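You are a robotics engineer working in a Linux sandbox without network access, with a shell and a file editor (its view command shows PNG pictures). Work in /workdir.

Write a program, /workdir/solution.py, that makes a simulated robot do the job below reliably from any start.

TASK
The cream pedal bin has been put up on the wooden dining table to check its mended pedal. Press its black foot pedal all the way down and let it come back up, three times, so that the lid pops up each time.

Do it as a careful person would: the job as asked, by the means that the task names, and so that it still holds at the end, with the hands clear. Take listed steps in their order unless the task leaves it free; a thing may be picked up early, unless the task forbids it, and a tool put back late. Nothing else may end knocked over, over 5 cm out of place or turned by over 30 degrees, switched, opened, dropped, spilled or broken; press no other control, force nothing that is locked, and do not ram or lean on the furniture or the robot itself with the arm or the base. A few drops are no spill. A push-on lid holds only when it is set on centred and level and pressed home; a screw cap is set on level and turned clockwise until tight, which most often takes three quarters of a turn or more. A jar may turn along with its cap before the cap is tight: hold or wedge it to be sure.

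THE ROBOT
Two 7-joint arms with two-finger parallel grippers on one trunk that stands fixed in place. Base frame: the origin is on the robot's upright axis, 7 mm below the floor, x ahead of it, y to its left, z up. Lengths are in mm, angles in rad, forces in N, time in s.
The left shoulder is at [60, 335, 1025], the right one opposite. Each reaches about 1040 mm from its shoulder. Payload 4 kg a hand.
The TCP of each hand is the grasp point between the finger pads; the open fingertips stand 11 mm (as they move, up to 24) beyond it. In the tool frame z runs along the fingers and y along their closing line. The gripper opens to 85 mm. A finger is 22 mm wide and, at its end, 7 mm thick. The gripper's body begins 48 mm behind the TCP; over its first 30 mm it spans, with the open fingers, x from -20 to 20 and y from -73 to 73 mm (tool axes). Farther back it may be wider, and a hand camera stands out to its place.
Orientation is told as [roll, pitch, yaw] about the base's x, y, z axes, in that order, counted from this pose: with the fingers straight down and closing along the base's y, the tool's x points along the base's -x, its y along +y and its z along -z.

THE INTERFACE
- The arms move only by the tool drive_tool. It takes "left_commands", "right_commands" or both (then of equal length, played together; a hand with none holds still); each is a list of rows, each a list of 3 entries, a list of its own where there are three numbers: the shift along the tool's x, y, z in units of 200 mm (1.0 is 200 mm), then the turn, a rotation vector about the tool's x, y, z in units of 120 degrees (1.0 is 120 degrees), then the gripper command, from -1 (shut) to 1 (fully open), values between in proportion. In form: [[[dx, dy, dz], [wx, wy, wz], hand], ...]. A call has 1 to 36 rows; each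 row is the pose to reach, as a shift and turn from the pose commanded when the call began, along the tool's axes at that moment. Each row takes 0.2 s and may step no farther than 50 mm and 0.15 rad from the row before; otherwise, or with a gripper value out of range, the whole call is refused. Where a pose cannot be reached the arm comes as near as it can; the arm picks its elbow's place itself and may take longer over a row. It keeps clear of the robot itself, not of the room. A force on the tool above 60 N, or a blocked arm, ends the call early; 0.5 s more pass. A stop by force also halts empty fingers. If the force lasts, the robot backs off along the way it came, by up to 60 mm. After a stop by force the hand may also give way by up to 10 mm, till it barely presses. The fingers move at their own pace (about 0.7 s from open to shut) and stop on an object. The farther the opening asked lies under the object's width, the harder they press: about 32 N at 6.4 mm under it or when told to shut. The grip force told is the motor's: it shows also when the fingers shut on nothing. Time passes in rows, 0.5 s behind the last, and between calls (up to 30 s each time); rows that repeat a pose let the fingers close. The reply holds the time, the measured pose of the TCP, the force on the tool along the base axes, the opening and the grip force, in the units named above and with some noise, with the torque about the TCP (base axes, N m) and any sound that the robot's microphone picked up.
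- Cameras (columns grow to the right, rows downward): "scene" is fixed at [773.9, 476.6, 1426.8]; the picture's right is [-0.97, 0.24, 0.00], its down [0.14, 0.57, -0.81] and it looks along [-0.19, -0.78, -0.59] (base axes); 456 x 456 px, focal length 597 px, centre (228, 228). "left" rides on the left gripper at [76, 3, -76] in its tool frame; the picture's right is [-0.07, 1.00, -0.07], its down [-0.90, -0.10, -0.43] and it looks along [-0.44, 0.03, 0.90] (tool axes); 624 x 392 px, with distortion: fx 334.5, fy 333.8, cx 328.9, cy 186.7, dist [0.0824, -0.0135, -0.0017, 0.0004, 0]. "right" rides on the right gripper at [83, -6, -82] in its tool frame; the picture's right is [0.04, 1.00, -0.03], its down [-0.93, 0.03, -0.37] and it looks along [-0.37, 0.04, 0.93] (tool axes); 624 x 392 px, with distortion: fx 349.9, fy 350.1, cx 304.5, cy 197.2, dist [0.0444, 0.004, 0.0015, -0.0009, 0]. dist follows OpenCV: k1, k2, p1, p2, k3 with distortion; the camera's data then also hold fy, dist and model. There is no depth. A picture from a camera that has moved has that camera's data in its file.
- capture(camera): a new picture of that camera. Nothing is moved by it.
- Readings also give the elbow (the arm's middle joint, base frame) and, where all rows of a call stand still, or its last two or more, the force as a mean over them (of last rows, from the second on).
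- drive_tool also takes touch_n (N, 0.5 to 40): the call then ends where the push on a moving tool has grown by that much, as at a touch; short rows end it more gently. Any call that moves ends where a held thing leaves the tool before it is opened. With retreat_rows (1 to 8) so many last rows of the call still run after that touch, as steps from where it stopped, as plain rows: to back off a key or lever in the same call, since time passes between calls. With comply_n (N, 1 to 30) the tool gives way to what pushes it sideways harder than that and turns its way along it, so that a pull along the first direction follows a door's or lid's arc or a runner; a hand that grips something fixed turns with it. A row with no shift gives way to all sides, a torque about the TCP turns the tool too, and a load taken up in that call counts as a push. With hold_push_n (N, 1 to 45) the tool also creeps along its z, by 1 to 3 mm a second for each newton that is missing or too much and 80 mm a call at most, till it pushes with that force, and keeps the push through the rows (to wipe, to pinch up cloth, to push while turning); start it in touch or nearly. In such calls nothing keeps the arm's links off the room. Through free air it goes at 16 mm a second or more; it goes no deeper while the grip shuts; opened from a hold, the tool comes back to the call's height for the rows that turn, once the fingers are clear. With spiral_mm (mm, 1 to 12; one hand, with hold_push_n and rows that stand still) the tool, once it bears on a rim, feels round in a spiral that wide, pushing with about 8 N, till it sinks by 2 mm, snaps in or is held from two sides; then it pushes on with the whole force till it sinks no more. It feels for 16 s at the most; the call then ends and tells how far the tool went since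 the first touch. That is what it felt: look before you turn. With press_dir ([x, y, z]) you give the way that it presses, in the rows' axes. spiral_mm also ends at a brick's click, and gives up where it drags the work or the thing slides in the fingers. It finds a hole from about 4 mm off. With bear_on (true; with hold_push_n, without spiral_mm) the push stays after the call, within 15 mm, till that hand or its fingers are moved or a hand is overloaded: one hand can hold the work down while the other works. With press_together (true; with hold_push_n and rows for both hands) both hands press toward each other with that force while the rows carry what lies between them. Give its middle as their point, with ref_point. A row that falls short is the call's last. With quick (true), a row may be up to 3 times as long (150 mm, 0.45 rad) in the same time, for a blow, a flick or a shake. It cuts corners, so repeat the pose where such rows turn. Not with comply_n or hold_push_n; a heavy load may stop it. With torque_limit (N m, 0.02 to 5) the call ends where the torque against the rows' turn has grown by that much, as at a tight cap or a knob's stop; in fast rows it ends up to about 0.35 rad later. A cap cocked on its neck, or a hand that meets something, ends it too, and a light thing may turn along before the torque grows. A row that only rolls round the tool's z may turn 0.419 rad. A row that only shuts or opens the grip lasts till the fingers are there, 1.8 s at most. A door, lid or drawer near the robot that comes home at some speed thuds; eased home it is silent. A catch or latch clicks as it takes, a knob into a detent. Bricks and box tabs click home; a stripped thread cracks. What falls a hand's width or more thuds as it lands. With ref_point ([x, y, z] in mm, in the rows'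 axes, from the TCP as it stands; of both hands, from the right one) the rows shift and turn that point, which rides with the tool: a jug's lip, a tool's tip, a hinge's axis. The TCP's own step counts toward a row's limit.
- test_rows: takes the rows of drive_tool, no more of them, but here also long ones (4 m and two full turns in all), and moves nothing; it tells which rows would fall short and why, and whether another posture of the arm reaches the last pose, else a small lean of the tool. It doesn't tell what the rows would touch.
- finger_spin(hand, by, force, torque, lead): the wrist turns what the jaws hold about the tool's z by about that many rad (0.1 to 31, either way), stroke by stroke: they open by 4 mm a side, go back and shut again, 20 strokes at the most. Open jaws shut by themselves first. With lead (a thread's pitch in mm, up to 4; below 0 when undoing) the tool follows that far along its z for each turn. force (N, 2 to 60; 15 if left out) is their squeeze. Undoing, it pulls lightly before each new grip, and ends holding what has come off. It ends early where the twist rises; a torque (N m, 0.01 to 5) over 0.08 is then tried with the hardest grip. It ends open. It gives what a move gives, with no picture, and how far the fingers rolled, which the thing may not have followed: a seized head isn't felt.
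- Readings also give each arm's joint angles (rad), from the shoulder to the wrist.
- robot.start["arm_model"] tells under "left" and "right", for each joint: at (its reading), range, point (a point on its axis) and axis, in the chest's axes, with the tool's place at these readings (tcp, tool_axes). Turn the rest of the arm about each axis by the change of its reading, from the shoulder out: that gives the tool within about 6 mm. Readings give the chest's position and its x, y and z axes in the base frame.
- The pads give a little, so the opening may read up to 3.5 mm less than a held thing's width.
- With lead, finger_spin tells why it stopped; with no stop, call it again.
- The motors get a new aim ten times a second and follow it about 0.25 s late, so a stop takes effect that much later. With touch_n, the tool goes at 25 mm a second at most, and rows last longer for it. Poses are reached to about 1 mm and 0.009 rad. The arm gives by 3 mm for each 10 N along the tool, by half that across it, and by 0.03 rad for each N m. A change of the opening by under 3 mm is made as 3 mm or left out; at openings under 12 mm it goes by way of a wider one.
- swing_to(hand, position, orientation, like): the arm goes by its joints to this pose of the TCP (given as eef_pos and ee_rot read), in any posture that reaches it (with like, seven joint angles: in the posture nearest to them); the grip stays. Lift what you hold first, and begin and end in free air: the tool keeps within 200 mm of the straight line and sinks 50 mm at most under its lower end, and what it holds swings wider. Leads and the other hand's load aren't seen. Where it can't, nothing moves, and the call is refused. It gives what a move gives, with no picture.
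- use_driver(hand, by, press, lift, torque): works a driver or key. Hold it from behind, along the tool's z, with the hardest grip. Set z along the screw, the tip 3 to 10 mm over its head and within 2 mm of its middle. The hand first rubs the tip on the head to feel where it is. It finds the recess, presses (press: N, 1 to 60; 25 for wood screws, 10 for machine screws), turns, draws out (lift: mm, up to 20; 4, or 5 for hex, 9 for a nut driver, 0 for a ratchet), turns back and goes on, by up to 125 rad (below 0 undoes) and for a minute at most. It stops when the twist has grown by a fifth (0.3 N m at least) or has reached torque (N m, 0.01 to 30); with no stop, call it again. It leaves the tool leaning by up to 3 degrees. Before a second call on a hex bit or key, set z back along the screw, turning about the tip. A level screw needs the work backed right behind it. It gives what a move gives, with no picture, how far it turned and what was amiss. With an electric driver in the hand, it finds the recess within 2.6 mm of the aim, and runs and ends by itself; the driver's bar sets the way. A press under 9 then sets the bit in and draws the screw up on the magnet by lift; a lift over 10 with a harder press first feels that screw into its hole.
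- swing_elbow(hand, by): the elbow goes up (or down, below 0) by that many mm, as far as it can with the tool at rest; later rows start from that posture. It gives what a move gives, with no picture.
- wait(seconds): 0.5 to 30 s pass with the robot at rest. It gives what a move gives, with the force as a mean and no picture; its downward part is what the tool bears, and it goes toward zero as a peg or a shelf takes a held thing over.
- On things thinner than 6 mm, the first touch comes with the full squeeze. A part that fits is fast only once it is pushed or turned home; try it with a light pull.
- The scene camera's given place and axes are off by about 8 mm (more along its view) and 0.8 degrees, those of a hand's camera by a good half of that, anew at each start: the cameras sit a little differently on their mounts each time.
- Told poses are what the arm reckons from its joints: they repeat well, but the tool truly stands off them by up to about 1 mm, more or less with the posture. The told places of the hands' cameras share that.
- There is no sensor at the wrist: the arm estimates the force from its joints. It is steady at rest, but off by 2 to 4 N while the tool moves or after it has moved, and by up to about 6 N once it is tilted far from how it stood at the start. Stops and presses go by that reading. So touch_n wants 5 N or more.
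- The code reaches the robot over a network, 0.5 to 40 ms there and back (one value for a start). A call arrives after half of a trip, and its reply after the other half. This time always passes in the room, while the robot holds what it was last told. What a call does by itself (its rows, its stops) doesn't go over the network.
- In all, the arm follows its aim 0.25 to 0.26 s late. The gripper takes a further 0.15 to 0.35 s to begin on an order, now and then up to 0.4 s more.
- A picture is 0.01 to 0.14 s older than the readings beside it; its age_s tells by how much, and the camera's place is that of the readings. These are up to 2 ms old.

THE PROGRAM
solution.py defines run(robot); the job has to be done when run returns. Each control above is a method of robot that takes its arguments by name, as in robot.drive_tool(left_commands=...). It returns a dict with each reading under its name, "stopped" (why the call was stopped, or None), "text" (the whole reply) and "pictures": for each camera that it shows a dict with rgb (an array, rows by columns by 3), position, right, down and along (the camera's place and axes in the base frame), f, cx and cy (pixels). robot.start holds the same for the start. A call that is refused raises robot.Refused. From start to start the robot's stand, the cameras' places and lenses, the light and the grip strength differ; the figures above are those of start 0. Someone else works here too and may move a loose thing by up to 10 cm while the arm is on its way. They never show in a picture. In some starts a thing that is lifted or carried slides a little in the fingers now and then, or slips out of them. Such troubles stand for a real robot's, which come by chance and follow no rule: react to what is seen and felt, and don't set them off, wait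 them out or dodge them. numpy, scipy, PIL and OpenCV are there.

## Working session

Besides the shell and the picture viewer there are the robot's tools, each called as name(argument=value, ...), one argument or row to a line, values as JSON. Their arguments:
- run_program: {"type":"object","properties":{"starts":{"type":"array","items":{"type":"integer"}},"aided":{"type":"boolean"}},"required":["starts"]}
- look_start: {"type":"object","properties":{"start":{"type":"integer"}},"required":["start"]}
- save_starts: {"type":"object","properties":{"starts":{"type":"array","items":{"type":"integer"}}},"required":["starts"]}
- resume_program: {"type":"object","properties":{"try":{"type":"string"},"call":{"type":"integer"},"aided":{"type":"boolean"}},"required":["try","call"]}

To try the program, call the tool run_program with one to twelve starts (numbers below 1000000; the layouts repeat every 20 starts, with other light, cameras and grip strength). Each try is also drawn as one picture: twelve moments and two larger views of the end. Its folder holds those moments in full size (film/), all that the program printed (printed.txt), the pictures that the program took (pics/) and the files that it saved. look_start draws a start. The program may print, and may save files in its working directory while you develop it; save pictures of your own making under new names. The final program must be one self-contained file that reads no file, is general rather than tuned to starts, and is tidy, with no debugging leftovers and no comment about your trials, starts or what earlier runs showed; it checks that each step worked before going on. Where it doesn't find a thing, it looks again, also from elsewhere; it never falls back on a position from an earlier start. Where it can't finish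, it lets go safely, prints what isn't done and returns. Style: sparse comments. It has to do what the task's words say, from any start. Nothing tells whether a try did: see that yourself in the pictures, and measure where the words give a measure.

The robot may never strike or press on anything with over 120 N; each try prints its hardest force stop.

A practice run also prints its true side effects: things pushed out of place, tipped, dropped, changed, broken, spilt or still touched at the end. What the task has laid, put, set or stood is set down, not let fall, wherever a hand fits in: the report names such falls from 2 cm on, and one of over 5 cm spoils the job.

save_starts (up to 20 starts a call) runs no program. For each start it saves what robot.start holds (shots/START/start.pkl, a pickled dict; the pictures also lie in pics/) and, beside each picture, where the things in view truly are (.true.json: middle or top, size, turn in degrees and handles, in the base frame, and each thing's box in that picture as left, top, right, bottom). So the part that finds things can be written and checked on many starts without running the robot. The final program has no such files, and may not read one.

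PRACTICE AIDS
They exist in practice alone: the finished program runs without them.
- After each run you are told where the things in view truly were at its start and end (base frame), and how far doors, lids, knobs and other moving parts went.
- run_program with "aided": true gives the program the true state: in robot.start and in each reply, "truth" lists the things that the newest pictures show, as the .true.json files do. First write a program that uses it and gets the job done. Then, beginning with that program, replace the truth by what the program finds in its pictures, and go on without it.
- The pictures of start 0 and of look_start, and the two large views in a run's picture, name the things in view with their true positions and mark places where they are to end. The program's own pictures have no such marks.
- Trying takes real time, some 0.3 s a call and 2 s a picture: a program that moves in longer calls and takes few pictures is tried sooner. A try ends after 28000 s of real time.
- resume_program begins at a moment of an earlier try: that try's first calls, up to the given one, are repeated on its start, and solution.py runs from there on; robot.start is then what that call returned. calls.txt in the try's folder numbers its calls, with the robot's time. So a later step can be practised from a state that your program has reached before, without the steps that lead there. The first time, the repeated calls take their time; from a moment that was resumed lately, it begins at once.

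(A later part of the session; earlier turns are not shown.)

View /workdir/pics/lefts.png

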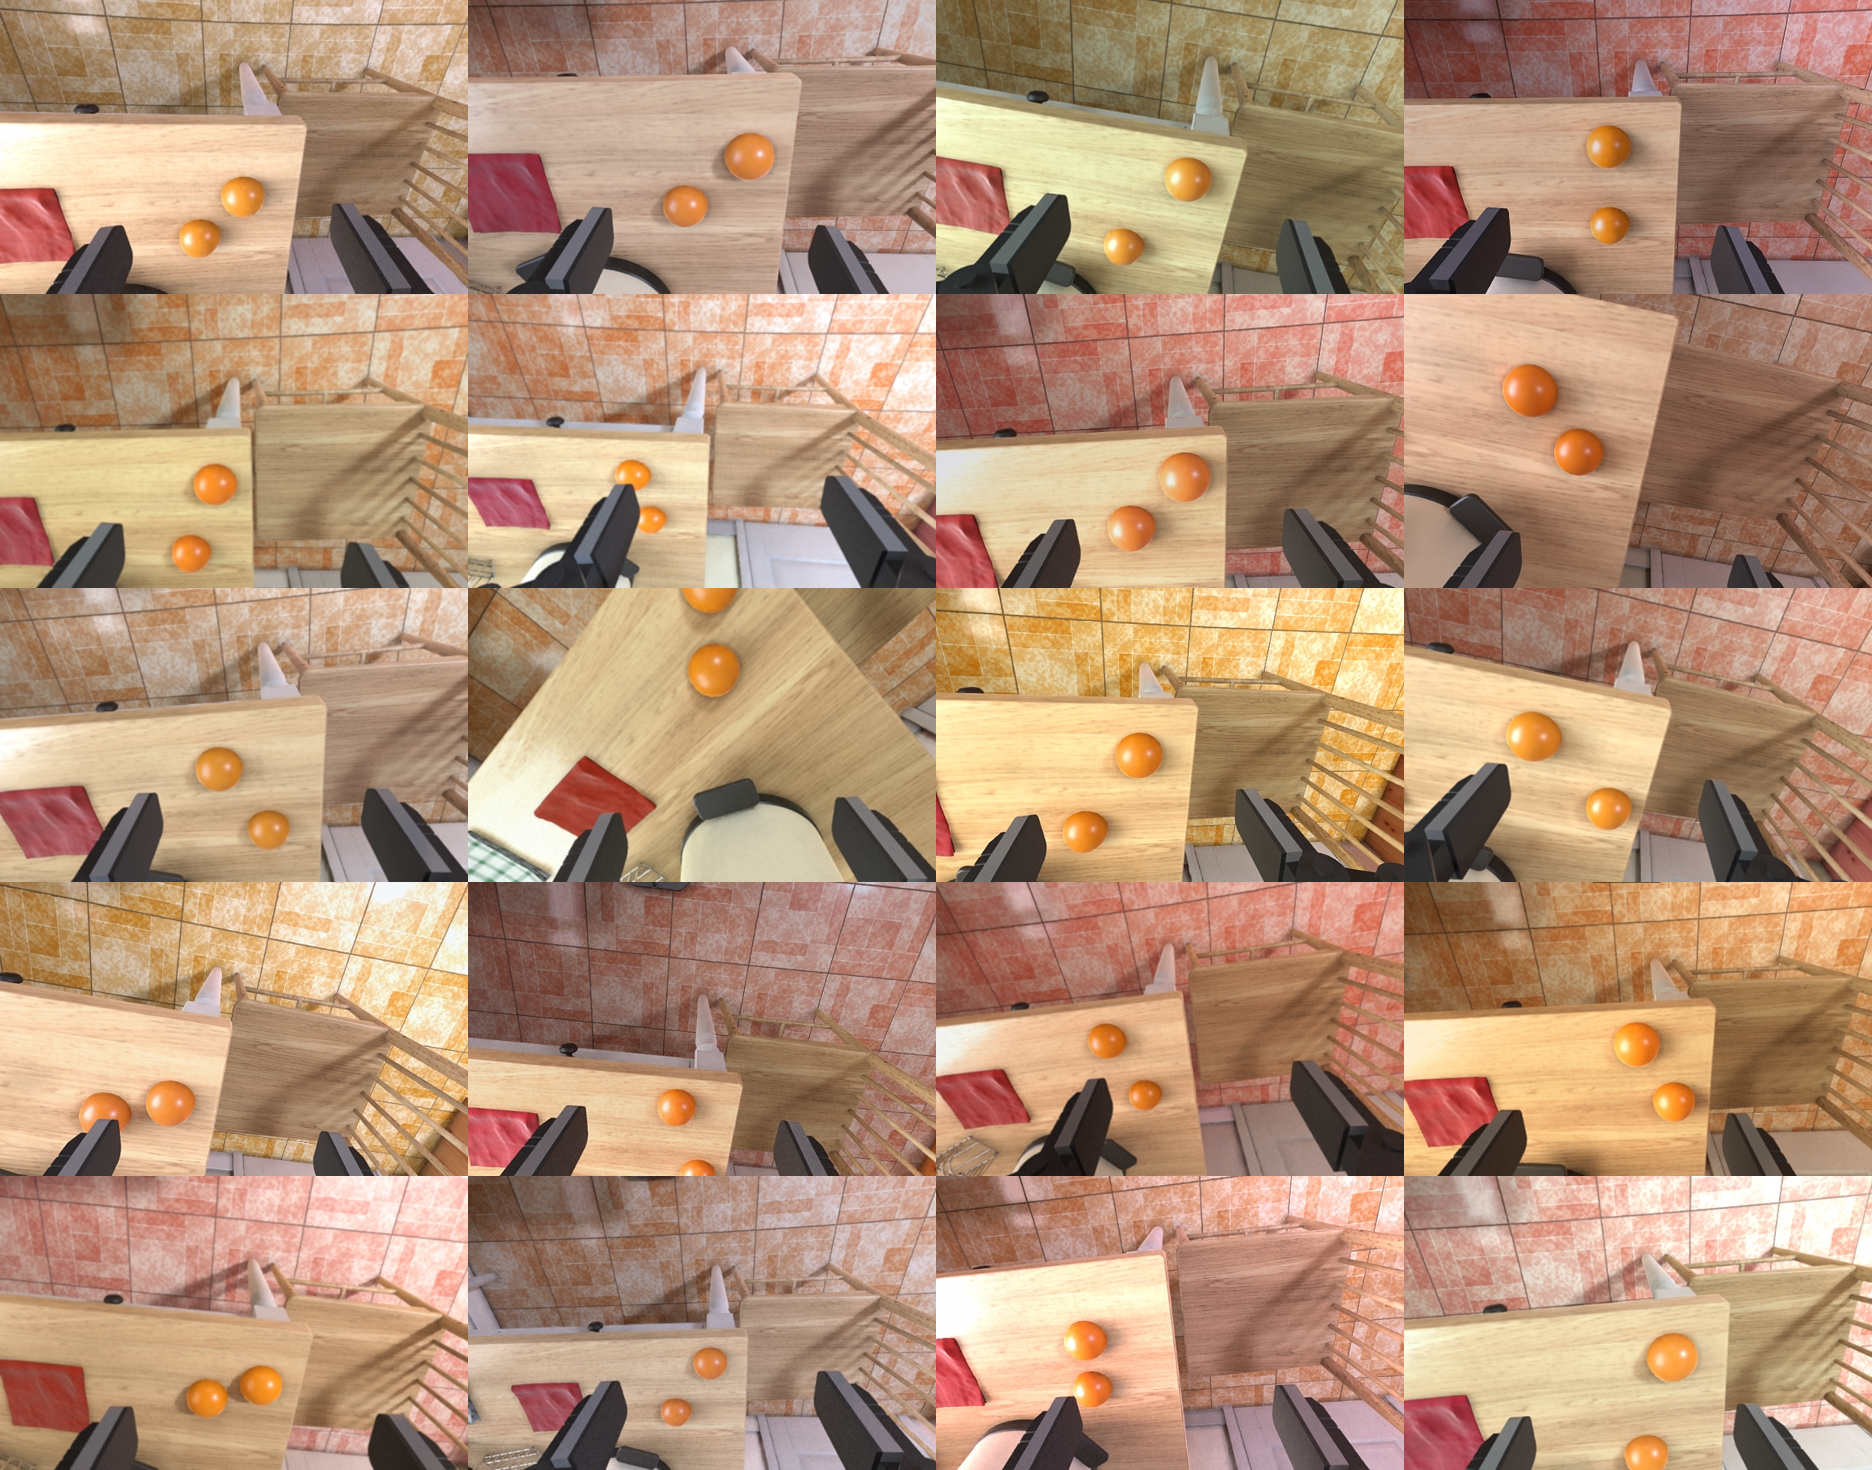

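```bash
cd /workdir; python3 -c "
import json,pickle,numpy as np
from scipy.spatial.transform import Rotation as Ro
np.set_printoptions(precision=2,suppress=True,linewidth=200)
for i in range(20):
    d=pickle.load(open(f'shots/{i}/start.pkl','rb'))
    s=f'{i:2d}'
    for h in ['left','right']:
        R=Ro.from_euler('xyz',d[h+'_ee_rot']).as_matrix()@np.diag([-1,1,-1])
        p=d['pictures'][h]
        s+=f' | {np.round(R.T@(p[\"position\"]-d[h+\"_eef_pos\"]))} {R.T@p[\"along\"]} f={p[\"f\"]} {p[\"model\"]} {np.array(d[h+\"_joint angles\"])}'
    print(s, d['pictures']['scene']['f'], d['pictures']['scene'].get('model'))
from PIL import Image
ims=[]
for i,b in [(0,(260,0,400,140)),(4,(190,0,330,140)),(15,(170,15,310,155))]:
    ims.append(np.array(Image.open(f'shots/{i}/pics/000_scene.png').convert('RGB').crop(b).resize((560,560),Image.LANCZOS)))
Image.fromarray(np.hstack(ims)).save('pics/hand.png')
"
```

```text
 0 | [ 75.   2. -77.] [-0.44  0.03  0.9 ] f=334.5 radial [ 0.02  0.53 -0.59  1.32  0.29  1.37  2.54] | [ 84.  -7. -82.] [-0.37  0.04  0.93] f=349.9 radial [-0.82  0.66 -1.54  1.61  0.66  1.52  2.39] 596.9 None
 1 | [ 82.  -6. -83.] [-0.45  0.    0.89] f=376.9 radial [-0.33  0.46 -0.84  1.48  0.34  1.35  2.61] | [ 83.  -3. -79.] [-0.38  0.03  0.93] f=315.5 radial [-0.29  0.52 -0.91  1.42  0.41  1.4   2.52] 626.4 None
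 2 | [ 84.   3. -80.] [-0.49 -0.06  0.87] f=415.3 radial [ 0.05  0.26 -0.48  1.53  0.12  1.38  2.61] | [ 78.  -2. -76.] [-0.44  0.05  0.9 ] f=393.6 radial [-0.48  0.52 -1.14  1.41  0.47  1.51  2.51] 521.0 None
 3 | [ 78.   2. -80.] [-0.41  0.03  0.91] f=393.9 radial [ 2.4  -0.77  1.39  1.48  0.78  1.76  2.25] | [ 82.  -4. -82.] [-0.42 -0.05  0.91] f=401.6 radial [-0.01  0.58 -0.67  1.37  0.37  1.31  2.47] 593.9 None
 4 | [ 79.   1. -82.] [-0.36 -0.02  0.93] f=378.9 radial [-0.15  0.27 -0.37  1.48  0.1   1.41  2.92] | [ 80.   5. -81.] [-0.42  0.02  0.91] f=351.4 radial [-0.03  0.54 -0.68  1.3   0.34  1.41  2.52] 560.6 None
 5 | [ 77.  -5. -80.] [-0.5  -0.07  0.87] f=319.0 radial [-0.59  0.51 -1.21  1.45  0.47  1.51  2.53] | [ 80.  -5. -77.] [-0.4   0.07  0.91] f=405.6 radial [-0.07  0.32 -0.72  1.45  0.21  1.45  2.49] 591.8 None
 6 | [ 79.   1. -82.] [-0.36 -0.03  0.93] f=382.2 radial [-0.33  0.58 -0.99  1.48  0.49  1.35  2.44] | [ 84.  -1. -81.] [-0.41 -0.05  0.91] f=364.5 radial [-0.27  0.55 -0.89  1.48  0.44  1.32  2.48] 568.6 None
 7 | [ 85.  -3. -83.] [-0.38  0.01  0.92] f=384.9 radial [-0.3   0.49 -0.9   1.4   0.38  1.44  2.55] | [ 80.  -1. -81.] [-0.42 -0.02  0.91] f=356.2 radial [-0.23  0.54 -0.88  1.4   0.41  1.4   2.49] 626.4 None
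 8 | [ 81.  -4. -83.] [-0.45 -0.03  0.89] f=353.7 radial [-0.05  0.54 -0.64  1.41  0.32  1.31  2.53] | [ 85.  -3. -82.] [-0.43 -0.02  0.9 ] f=325.7 radial [-0.37  0.32 -1.01  1.55  0.28  1.42  2.48] 626.4 None
 9 | [ 78.  -4. -81.] [-0.42 -0.01  0.91] f=367.3 radial [-0.16  0.46  0.68  1.3  -0.29  1.48 -2.32] | [ 78.   0. -76.] [-0.39 -0.01  0.92] f=394.4 radial [ 0.84  0.39  0.01  1.35 -0.    1.4   2.31] 396.7 None
10 | [ 78.   3. -78.] [-0.38  0.07  0.92] f=341.3 radial [-0.1   0.53 -0.71  1.39  0.34  1.35  2.53] | [ 78.  -4. -81.] [-0.48  0.01  0.87] f=361.4 radial [-0.62  0.76 -1.19  1.41  0.7   1.44  2.58] 612.7 None
11 | [ 80.   0. -83.] [-0.45  0.03  0.89] f=346.6 radial [-0.12  0.56 -0.74  1.42  0.38  1.31  2.49] | [ 84.  -1. -82.] [-0.36  0.05  0.93] f=361.0 radial [-0.66  0.55 -1.33  1.48  0.54  1.53  2.48] 626.4 None
12 | [ 80.  -6. -79.] [-0.38  0.06  0.92] f=333.2 radial [-0.15  0.56 -0.77  1.45  0.39  1.29  2.49] | [ 85.  -5. -81.] [-0.47  0.06  0.88] f=375.8 radial [ 0.61  0.6   1.16  1.48 -0.55  1.42 -2.58] 569.3 None
13 | [ 85.  -1. -81.] [-0.36  0.    0.93] f=341.4 radial [-0.07  0.31 -0.69  1.51  0.2   1.38  2.51] | [ 77.  -1. -77.] [-0.49 -0.04  0.87] f=392.6 radial [-0.44  0.63 -1.16  1.51  0.58  1.38  2.38] 469.9 None
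14 | [ 77.   2. -77.] [-0.47 -0.07  0.88] f=337.1 radial [ 2.21 -0.77  1.31  1.6   0.75  1.73  2.29] | [ 80.   2. -81.] [-0.43  0.05  0.9 ] f=320.7 radial [ 0.1   0.59 -0.58  1.27  0.32  1.37  2.48] 618.4 None
15 | [ 80.   5. -80.] [-0.4   0.01  0.92] f=331.3 radial [-0.24  0.49 -0.81  1.44  0.36  1.36  2.56] | [ 80.  -1. -82.] [-0.49 -0.06  0.87] f=373.3 radial [-0.1   0.31 -0.72  1.49  0.2   1.42  2.52] 484.2 None
16 | [ 77.  -6. -77.] [-0.39 -0.04  0.92] f=370.3 radial [ 0.25  0.37 -0.42  1.34  0.15  1.46  2.48] | [ 82.   1. -79.] [-0.42 -0.06  0.91] f=323.4 radial [-0.55  0.52 -1.22  1.41  0.49  1.54  2.51] 589.9 None
17 | [ 77.   4. -83.] [-0.44 -0.07  0.9 ] f=316.9 radial [-0.59  0.42 -1.37  1.54  0.41  1.52  2.36] | [ 85.   2. -83.] [-0.36 -0.04  0.93] f=361.0 radial [-0.53  0.59 -1.19  1.55  0.56  1.38  2.43] 567.7 None
18 | [ 79.   2. -79.] [-0.41 -0.05  0.91] f=348.9 radial [-0.76  0.8  -1.57  1.42  0.8   1.68  2.44] | [ 81.   1. -79.] [-0.38 -0.03  0.93] f=413.1 radial [ 0.09  0.38 -0.62  1.42  0.22  1.41  2.44] 578.8 None
19 | [ 83.  -1. -78.] [-0.36  0.05  0.93] f=343.0 radial [-0.16  0.53 -0.74  1.46  0.36  1.3   2.53] | [ 85.  -4. -81.] [-0.39 -0.03  0.92] f=332.0 radial [-0.16  0.55 -0.8   1.42  0.4   1.34  2.49] 614.0 None
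```

View /workdir/pics/hand.png

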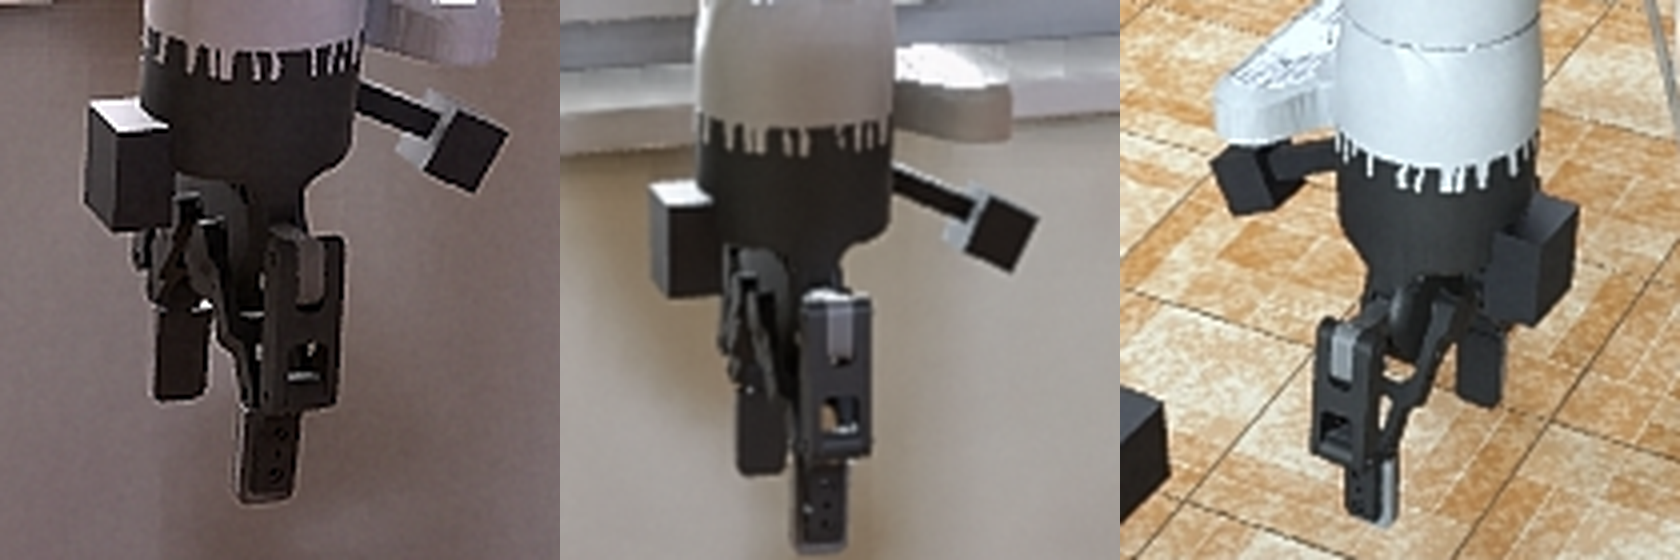

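```bash
cd /workdir; cat > solution.py <<'EOF'
import pickle
import numpy as np
from scipy.spatial.transform import Rotation as Ro
np.set_printoptions(precision=2, suppress=True, linewidth=200)
R0 = np.diag([-1.0, 1.0, -1.0])
UP = np.array([0, 0, 1.0])

def lean(heading, tilt, top):
    return Ro.from_euler('ZYZ', [heading, -tilt, np.pi if top else 0]).as_matrix() @ R0

class Rig:
    def __init__(s, robot):
        s.robot = robot; s.last = robot.start; s.grip = {'left': 1, 'right': 1}; s.log = []
    def pose(s, h):
        return np.array(s.last[h + '_eef_pos'], float), Ro.from_euler('xyz', s.last[h + '_ee_rot']).as_matrix() @ R0
    def move(s, h, p, R, step=40, hold=0, **kw):
        p0, Ra = s.pose(h)
        d = Ra.T @ (p - p0); w = Ro.from_matrix(Ra.T @ R).as_rotvec()
        n = int(max(1, np.ceil(np.linalg.norm(d) / step), np.ceil(np.linalg.norm(w) / 0.13)))
        rows = [[list(d * k / n / 200), list(w * k / n / np.radians(120)), s.grip[h]] for k in range(1, n + 1)]
        rows += [rows[-1]] * hold
        s.last = s.robot.drive_tool(**{h + '_commands': rows}, **kw)
        q, Rb = s.pose(h)
        print(h, 't', s.last['time_s'], 'at', q, 'err', q - p, round(Ro.from_matrix(Rb.T @ R).magnitude(), 3), 'F', s.last[h + '_wrist_force'], s.last['stopped'], np.array(s.last[h + '_joint angles']), list(s.last['pictures']))
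    def cap(s, c, tag):
        r = s.robot.capture(camera=c)
        s.log.append((tag, c, r['pictures'][c], r.get('truth')))
        print('  ', tag, [(t['name'], t['centre'], t.get('now')) for t in r.get('truth', []) if 'pedal' in t['name']])
        return r

def run(robot):
    g = Rig(robot)
    print(type(robot.start['truth']))
    ped = [t for t in robot.start['truth'] if t['name'] == 'pedal'][0]
    c = np.array(ped['centre']); v = np.array(ped['pivot']) - c
    hd = np.arctan2(v[1], v[0]); d = np.array([np.cos(hd), np.sin(hd), 0])
    axis = c + 150 * d
    for h in ('left', 'right'):
        p, R = g.pose(h)
        a = np.arctan2(axis[1] - p[1], axis[0] - p[0])
        g.move(h, p, lean(a, np.radians(40), False))
        g.cap(h, 'survey')
    print(g.last['text'])
    h = 'left' if (c - 220 * d)[1] > 0 else 'right'
    o = 'right' if h == 'left' else 'left'
    g.grip[h] = -1
    R = lean(hd, np.radians(45), True)
    tip = c - 8 * d + 5 * UP
    tcp = tip - R @ np.array([-11, 0, 24])
    p, Ra = g.pose(h)
    sg = -np.sign(g.last[h + '_joint angles'][6])
    g.move(h, p, Ra @ Ro.from_rotvec([0, 0, (sg if h == 'left' else -sg) * 1.6]).as_matrix())
    g.move(h, tcp - 120 * d + 150 * UP, R)
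    g.cap(h, 'far')
    g.move(h, tcp - 50 * d + 60 * UP, R)
    g.cap(h, 'mid')
    g.move(h, tcp + 15 * UP, R, step=20, hold=2)
    g.cap(h, 'hover'); g.cap(o, 'hover')
    f0 = g.last[h + '_wrist_force'][2]
    for z in np.arange(6, -45, -3):
        g.move(h, tcp + z * UP, R, hold=2)
        f = g.last[h + '_wrist_force'][2]
        g.cap(o, 'press')
        if abs(f - f0) > 45: break
    print(g.last['text'])
    g.cap(h, 'down'); g.cap('scene', 'down')
    g.move(h, tcp + 15 * UP, R, step=6)
    print(g.last['text'])
    for k in range(4):
        g.cap(o, 'up'); print(robot.wait(seconds=0.5)['time_s'])
    g.move(h, tcp - 120 * d + 150 * UP, R)
    pickle.dump(g.log, open('log.pkl', 'wb'))
EOF
```

```text
(no output)
```

run_program(
  starts=[0],
  aided=true,
)

```text
start 0: the program ran to its end; ended at 42 s after 58 calls; force stops 0; side effects: none; picture: runs/002_start0/film.png
truly, at the start (base frame, mm): pedal middle [836.0, -124.0, 806.0], turned to -0.0 degrees (shut 0.0, open 6.0); orange half middle [695.0, 158.0, 784.0], turned 71.0 degrees; folded tea towel middle [632.0, -428.0, 775.0], turned 79.0 degrees; orange half middle [770.0, 80.0, 784.0], turned 40.0 degrees; napkin middle [711.0, -185.0, 769.0], its own corners [[774.0, -263.0, 768.0], [776.0, -257.0, 769.0], [772.0, -257.0, 770.0], [770.0, -259.0, 771.0]], 27% lying open; salt shaker middle [813.0, -423.0, 811.0], turned 79.0 degrees
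truly, at the end (base frame, mm): pedal middle [839.0, -123.0, 806.0], turned to -0.0 degrees (shut 0.0, open 6.0); napkin middle [711.0, -185.0, 769.0], its own corners [[774.0, -263.0, 768.0], [776.0, -257.0, 769.0], [772.0, -257.0, 770.0], [770.0, -259.0, 771.0]], 27% lying open; orange half middle [695.0, 158.0, 784.0], turned 71.0 degrees; orange half middle [770.0, 80.0, 784.0], turned 40.0 degrees; pedal bin middle [986.0, -95.0, 940.0], turned -79.0 degrees; toast rack middle [887.0, -343.0, 827.0], turned 102.0 degrees; pedal bin lid middle [985.0, -95.0, 1130.0], turned to -0.0 degrees (shut 0.0, open 94.0); salt shaker middle [813.0, -423.0, 811.0], turned 79.0 degrees; folded tea towel middle [632.0, -428.0, 775.0], turned 79.0 degrees; left farmhouse table drawer middle [875.0, -112.0, 652.0], slid to 0.0 (shut 0.0, open 605.0)
truly, parts that move: pedal turns from 0 (shut) to 6 (open) degrees: -0 at the start, -0 to 6.5 on the way, -0 at the end; pedal bin lid turns from 0 (shut) to 94 (open) degrees: -0 at the start, -0 to 36.8 on the way, -0 at the end; left farmhouse table drawer slides from 0 (shut) to 605 (open) mm: 0 at the start, 0 to 0 on the way, 0 at the end
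eft_mean force: [1.78, -0.79, -0.6]
left_torque: [-0.03, 0.03, 0.06]
left_grip_width: 85.3
left_finger_force: 0.1
left_joint angles: [-0.585, 0.22, -0.993, 2.073, 0.293, 0.265, 3.047]
left_elbow: [127.0, 385.1, 1436.8]
right_eef_pos: [821.0, -126.8, 806.8]
right_ee_rot: [0.003, 0.804, -2.95]
right_wrist_force: [-2.7, -2.5, 2.7]
right_mean force: [-22.59, -5.31, 44.6]
right_torque: [0.16, -0.23, 0.17]
right_grip_width: 0.0
right_finger_force: 17.3
right_joint angles: [0.367, 0.997, 0.143, 1.407, 0.173, -0.059, -0.326]
right_elbow: [392.1, -208.0, 1251.9]
right joints allow a turn about the tool's z of: [5.934, -6.109]
chest position: [-0.2, 0.0, 1024.6]
chest axes: [[1.0, 0.0, 0.0001], [0.0, 1.0, 0.0], [-0.0001, 0.0, 1.0]]
stops so far: 1
stopped in row 3 (right hand): the arm was blocked; the commanded pose is now the measured one
   down [('pedal', [840.0, -123.0, 778.0], 6.5), ('pedal bin', [986.0, -95.0, 940.0], None)]
   down [('pedal', [840.0, -123.0, 778.0], 6.5), ('pedal bin', [986.0, -95.0, 940.0], None)]
right t 36.2 at [ 820.3 -127.1  849.3] err [ 1.17  0.2  -1.45] 0.007 F [0.3, -2.4, -0.9] None [ 0.34  0.92  0.09  1.39  0.19  0.05 -0.3 ] []
time_s: 36.2
left_eef_pos: [521.3, 153.8, 1020.0]
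left_ee_rot: [-0.005, -0.696, -0.49]
left_wrist_force: [1.5, -0.7, 0.6]
left_torque: [-0.03, 0.03, 0.12]
left_grip_width: 85.3
left_finger_force: 0.1
left_joint angles: [-0.586, 0.218, -0.995, 2.073, 0.293, 0.265, 3.047]
left_elbow: [127.0, 385.1, 1436.8]
right_eef_pos: [820.3, -127.1, 849.3]
right_ee_rot: [-0.005, 0.789, -2.957]
right_wrist_force: [0.3, -2.4, -0.9]
right_torque: [0.48, -0.07, 0.15]
right_grip_width: 0.0
right_finger_force: 17.5
right_joint angles: [0.335, 0.922, 0.093, 1.388, 0.187, 0.051, -0.305]
right_elbow: [379.0, -224.9, 1279.0]
right joints allow a turn about the tool's z of: [4.189, -4.363]
chest position: [-0.1, 0.0, 1024.6]
chest axes: [[1.0, 0.0, 0.0], [0.0, 1.0, 0.0], [0.0, 0.0, 1.0]]
heard: thud
stops so far: 1
   up [('pedal', [839.0, -123.0, 806.0], -0.0), ('pedal bin', [986.0, -95.0, 940.0], None)]
37.3
   up [('pedal', [839.0, -123.0, 806.0], -0.0), ('pedal bin', [986.0, -95.0, 940.0], None)]
38.3
   up [('pedal', [839.0, -123.0, 806.0], -0.0), ('pedal bin', [986.0, -95.0, 940.0], None)]
39.4
   up [('pedal', [839.0, -123.0, 806.0], -0.0), ('pedal bin', [986.0, -95.0, 940.0], None)]
40.5
right t 42.2 at [ 701.2 -149.9  985.4] err [-0.16  0.47 -0.35] 0.006 F [-0.9, -1.7, 0.0] None [ 0.4   0.49  0.12  1.74  0.19  0.14 -0.29] []
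```

```bash
cd /workdir; ls runs/002_start0 runs/002_start0/pics; grep -E "^(left|right) t|^   " runs/002_start0/printed.txt | cut -c1-220
```

```text
runs/002_start0:
calls.txt
film
film.png
log.pkl
pics
printed.txt
solution.py

runs/002_start0/pics:
000_left.json
000_left.png
000_right.json
000_right.png
000_scene.json
000_scene.png
002_left.json
002_left.png
004_right.json
004_right.png
008_right.json
008_right.png
010_right.json
010_right.png
013_right.json
013_right.png
014_left.json
014_left.png
016_left.json
016_left.png
018_left.json
018_left.png
020_left.json
020_left.png
022_left.json
022_left.png
025_left.json
025_left.png
027_left.json
027_left.png
029_left.json
029_left.png
031_left.json
031_left.png
033_left.json
033_left.png
036_left.json
036_left.png
038_left.json
038_left.png
040_left.json
040_left.png
042_left.json
042_left.png
044_left.json
044_left.png
047_left.json
047_left.png
049_left.json
049_left.png
051_left.json
051_left.png
052_right.json
052_right.png
053_scene.json
053_scene.png
055_left.json
055_left.png
057_left.json
057_left.png
059_left.json
059_left.png
062_left.json
062_left.png
left t 1.9 at [ 521.5  153.6 1020.3] err [ 0.3 -0.4  0.2] 0.005 F [3.0, 0.7, 1.7] None [-0.58  0.22 -0.99  2.07  0.29  0.26  3.05] []
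   survey [('pedal', [836.0, -124.0, 806.0], -0.0)]
right t 3.9 at [ 450.3 -304.8 1039.5] err [0.1 0.  0.6] 0.005 F [-0.7, -2.1, -1.5] None [-1.47  0.79 -2.07  2.24  1.13  0.82  2.41] []
   survey [('pedal', [836.0, -124.0, 806.0], -0.0)]
right t 7.1 at [ 450.7 -304.7 1039.1] err [ 0.4  0.1 -0.4] 0.004 F [-0.3, -1.4, -0.3] None [-1.75  0.49 -1.97  2.23  0.64  0.47  1.33] []
right t 10.5 at [ 702.1 -150.7  986.5] err [ 0.74 -0.33  0.75] 0.008 F [-1.5, -2.3, -1.3] None [ 0.4   0.49  0.12  1.73  0.22  0.14 -0.33] []
   far [('pedal', [836.0, -124.0, 806.0], -0.0), ('pedal bin', [983.0, -95.0, 940.0], None), ('pedal bin lid', [982.0, -95.0, 1130.0], -0.0)]
right t 11.8 at [ 769.5 -136.8  895.4] err [-0.56  0.11 -0.35] 0.004 F [-1.6, -1.3, -1.8] None [ 0.36  0.76  0.11  1.58  0.21  0.03 -0.32] []
   mid [('pedal', [836.0, -124.0, 806.0], -0.0), ('pedal bin', [983.0, -95.0, 940.0], None), ('pedal bin lid', [982.0, -95.0, 1130.0], -0.0)]
right t 13.6 at [ 818.8 -127.1  851.1] err [-0.33  0.2   0.35] 0.004 F [-2.3, -1.1, -1.4] None [ 0.33  0.92  0.09  1.39  0.21  0.05 -0.31] []
   hover [('pedal', [836.0, -124.0, 806.0], -0.0), ('pedal bin', [983.0, -95.0, 940.0], None), ('pedal bin lid', [982.0, -95.0, 1130.0], -0.0)]
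   hover [('pedal', [836.0, -124.0, 806.0], -0.0), ('pedal bin', [983.0, -95.0, 940.0], None), ('pedal bin lid', [982.0, -95.0, 1130.0], -0.0)]
right t 14.8 at [ 818.9 -127.3  841.4] err [-0.23  0.   -0.35] 0.009 F [-0.6, -1.4, -1.2] None [ 0.33  0.93  0.08  1.4   0.21  0.03 -0.31] []
   press [('pedal', [836.0, -124.0, 806.0], -0.0), ('pedal bin', [983.0, -95.0, 940.0], None), ('pedal bin lid', [982.0, -95.0, 1130.0], -0.0)]
right t 15.9 at [ 819.4 -127.4  839.2] err [ 0.27 -0.1   0.45] 0.005 F [-0.8, -1.9, -0.1] None [ 0.35  0.94  0.1   1.39  0.2   0.04 -0.33] []
   press [('pedal', [836.0, -124.0, 806.0], -0.0), ('pedal bin', [983.0, -95.0, 940.0], None), ('pedal bin lid', [982.0, -95.0, 1130.0], -0.0)]
right t 17.1 at [ 819.6 -127.1  835.8] err [0.47 0.2  0.05] 0.005 F [-0.6, -2.5, 1.5] None [ 0.35  0.94  0.11  1.39  0.2   0.03 -0.33] []
   press [('pedal', [836.0, -124.0, 806.0], 0.0), ('pedal bin', [983.0, -95.0, 940.0], None), ('pedal bin lid', [982.0, -95.0, 1130.0], -0.0)]
right t 18.3 at [ 819.7 -127.4  835.8] err [ 0.57 -0.1   3.05] 0.005 F [0.3, -2.8, 4.1] None [ 0.33  0.94  0.09  1.39  0.21  0.03 -0.31] []
   press [('pedal', [836.0, -124.0, 806.0], 0.0), ('pedal bin', [983.0, -95.0, 940.0], None), ('pedal bin lid', [982.0, -95.0, 1130.0], -0.0)]
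right t 19.4 at [ 819.5 -127.4  835.6] err [ 0.37 -0.1   5.85] 0.008 F [-4.5, -3.2, 9.9] None [ 0.34  0.94  0.1   1.4   0.2   0.01 -0.32] []
   press [('pedal', [836.0, -124.0, 806.0], 0.0), ('pedal bin', [983.0, -95.0, 940.0], None), ('pedal bin lid', [982.0, -95.0, 1130.0], -0.0)]
right t 20.6 at [ 819.4 -127.4  831.5] err [ 0.27 -0.1   4.75] 0.009 F [-5.6, -4.1, 14.2] None [ 0.35  0.95  0.11  1.4   0.19  0.01 -0.33] []
   press [('pedal', [836.0, -124.0, 802.0], 0.9), ('pedal bin', [983.0, -95.0, 940.0], None), ('pedal bin lid', [986.0, -94.0, 1151.0], 9.7)]
right t 21.8 at [ 819.4 -127.5  822.3] err [ 0.27 -0.2  -1.45] 0.002 F [-4.7, -4.7, 12.8] None [ 0.34  0.97  0.1   1.4   0.2   0.   -0.32] []
   press [('pedal', [836.0, -123.0, 793.0], 3.1), ('pedal bin', [983.0, -95.0, 940.0], None), ('pedal bin lid', [1008.0, -90.0, 1195.0], 32.2)]
right t 22.9 at [ 819.4 -127.4  820. ] err [ 0.27 -0.1  -0.75] 0.002 F [-1.9, -4.7, 11.8] None [ 0.34  0.97  0.11  1.4   0.2  -0.01 -0.32] []
   press [('pedal', [836.0, -123.0, 791.0], 3.5), ('pedal bin', [983.0, -95.0, 940.0], None), ('pedal bin lid', [1015.0, -89.0, 1203.0], 36.8)]
right t 24.1 at [ 820.  -127.3  816.4] err [ 0.87  0.   -1.35] 0.002 F [-0.3, -2.8, 10.2] None [ 0.34  0.98  0.11  1.4   0.2  -0.01 -0.32] []
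   press [('pedal', [836.0, -123.0, 788.0], 4.4), ('pedal bin', [983.0, -95.0, 940.0], None)]
right t 25.3 at [ 819.8 -127.2  814.8] err [0.67 0.1  0.05] 0.009 F [0.3, -2.3, 9.2] None [ 0.35  0.98  0.12  1.39  0.19 -0.01 -0.33] []
   press [('pedal', [836.0, -123.0, 786.0], 4.8), ('pedal bin', [983.0, -95.0, 940.0], None)]
right t 26.4 at [ 819.6 -127.   812.1] err [0.47 0.3  0.35] 0.006 F [2.0, -2.0, 8.8] None [ 0.34  0.98  0.1   1.4   0.2  -0.02 -0.32] []
   press [('pedal', [837.0, -123.0, 783.0], 5.4), ('pedal bin', [983.0, -95.0, 940.0], None)]
right t 27.6 at [ 818.6 -126.8  806.9] err [-0.53  0.5  -1.85] 0.005 F [2.3, -1.8, 9.2] None [ 0.34  0.99  0.11  1.4   0.2  -0.03 -0.32] []
   press [('pedal', [837.0, -123.0, 778.0], 6.5), ('pedal bin', [983.0, -95.0, 940.0], None)]
right t 28.8 at [ 818.6 -126.7  806.9] err [-0.53  0.6   1.15] 0.007 F [0.6, -2.6, 9.2] None [ 0.35  0.99  0.12  1.4   0.19 -0.02 -0.33] []
   press [('pedal', [837.0, -123.0, 778.0], 6.5), ('pedal bin', [983.0, -95.0, 940.0], None)]
right t 29.9 at [ 818.4 -126.7  806.8] err [-0.73  0.6   4.05] 0.006 F [-1.5, -2.4, 13.5] None [ 0.36  0.99  0.13  1.4   0.18 -0.04 -0.33] []
   press [('pedal', [837.0, -123.0, 778.0], 6.5), ('pedal bin', [983.0, -95.0, 940.0], None)]
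right t 31.1 at [ 818.3 -126.9  806.6] err [-0.83  0.4   6.85] 0.009 F [-8.1, -2.9, 22.5] None [ 0.34  0.99  0.11  1.41  0.19 -0.04 -0.32] []
   press [('pedal', [837.0, -123.0, 778.0], 6.5), ('pedal bin', [983.0, -95.0, 940.0], None)]
right t 32.3 at [ 818.3 -126.9  806.5] err [-0.83  0.4   9.75] 0.01 F [-16.8, -3.7, 33.0] None [ 0.34  0.99  0.11  1.4   0.19 -0.04 -0.32] []
   press [('pedal', [837.0, -123.0, 778.0], 6.5), ('pedal bin', [983.0, -95.0, 940.0], None)]
right t 34.0 at [ 821.  -126.8  806.8] err [ 1.87  0.5  13.05] 0.019 F [-2.7, -2.5, 2.7] stopped in row 3 (right hand): the arm was blocked; the commanded pose is now the measured one [ 0.37  1.    0.14  1.41  0.17 -0.06
   press [('pedal', [840.0, -123.0, 778.0], 6.5), ('pedal bin', [986.0, -95.0, 940.0], None)]
   down [('pedal', [840.0, -123.0, 778.0], 6.5), ('pedal bin', [986.0, -95.0, 940.0], None)]
   down [('pedal', [840.0, -123.0, 778.0], 6.5), ('pedal bin', [986.0, -95.0, 940.0], None)]
right t 36.2 at [ 820.3 -127.1  849.3] err [ 1.17  0.2  -1.45] 0.007 F [0.3, -2.4, -0.9] None [ 0.34  0.92  0.09  1.39  0.19  0.05 -0.3 ] []
   up [('pedal', [839.0, -123.0, 806.0], -0.0), ('pedal bin', [986.0, -95.0, 940.0], None)]
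   up [('pedal', [839.0, -123.0, 806.0], -0.0), ('pedal bin', [986.0, -95.0, 940.0], None)]
   up [('pedal', [839.0, -123.0, 806.0], -0.0), ('pedal bin', [986.0, -95.0, 940.0], None)]
   up [('pedal', [839.0, -123.0, 806.0], -0.0), ('pedal bin', [986.0, -95.0, 940.0], None)]
right t 42.2 at [ 701.2 -149.9  985.4] err [-0.16  0.47 -0.35] 0.006 F [-0.9, -1.7, 0.0] None [ 0.4   0.49  0.12  1.74  0.19  0.14 -0.29] []
```

View /workdir/runs/002_start0/film.png

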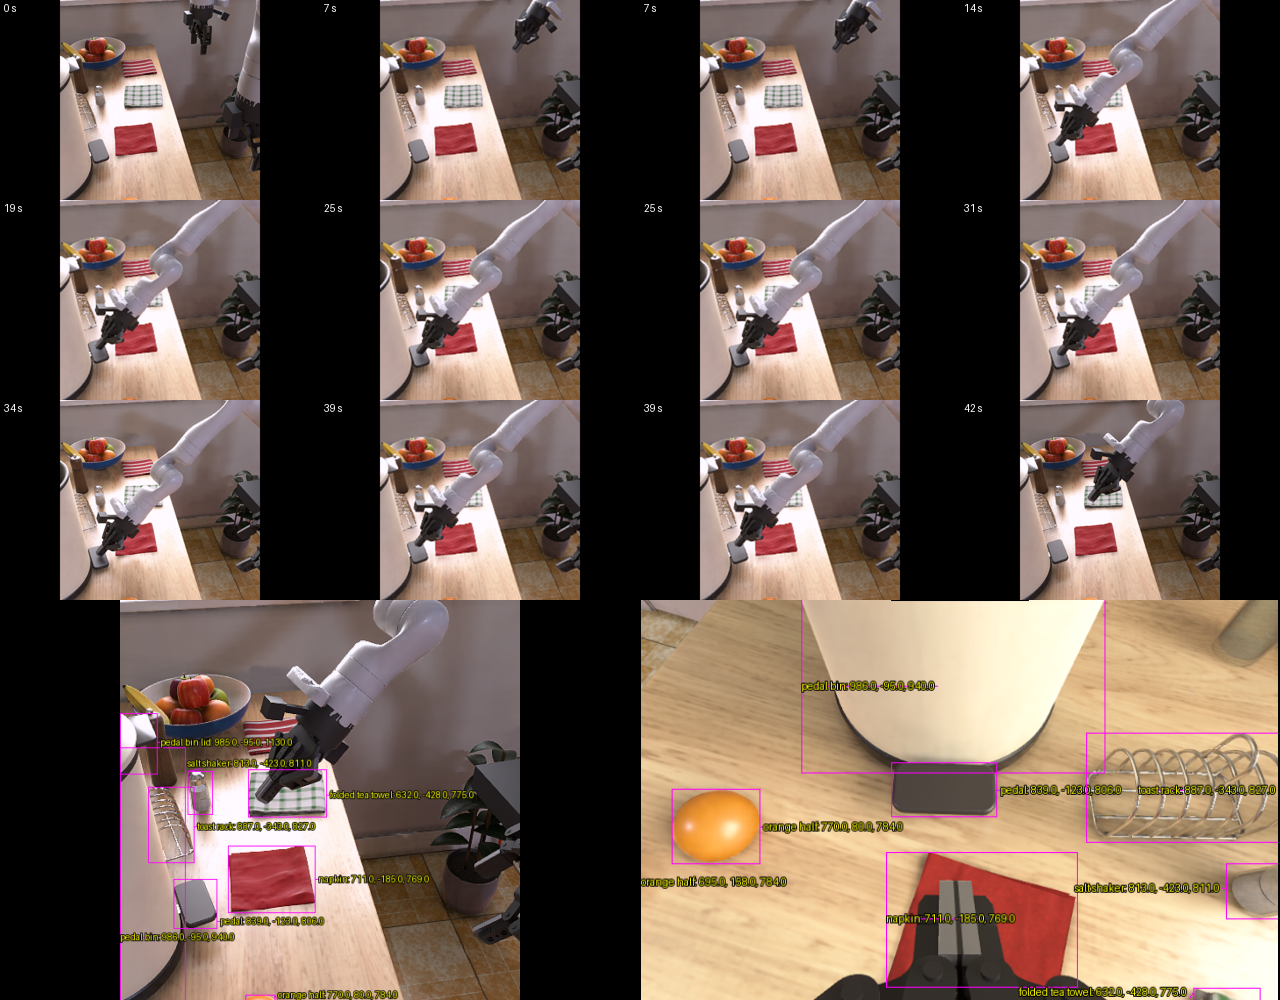

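```bash
cd /workdir; cat > mont.py <<'EOF'
import sys, numpy as np
from PIL import Image
def mont(ims, out, cols=3, size=(624,392)):
    ims=[np.array((Image.open(i) if isinstance(i,str) else Image.fromarray(i)).convert('RGB').resize(size)) for i in ims]
    while len(ims)%cols: ims.append(np.zeros_like(ims[0]))
    Image.fromarray(np.vstack([np.hstack(ims[r:r+cols]) for r in range(0,len(ims),cols)])).save(out)
if __name__=='__main__': mont(sys.argv[2:],sys.argv[1])
EOF
cd runs/002_start0/pics; python3 ../../../mont.py /workdir/pics/m1.png 002_left.png 004_right.png 008_right.png 010_right.png 013_right.png 052_right.png 014_left.png 051_left.png 055_left.png
```

```text
(no output)
```

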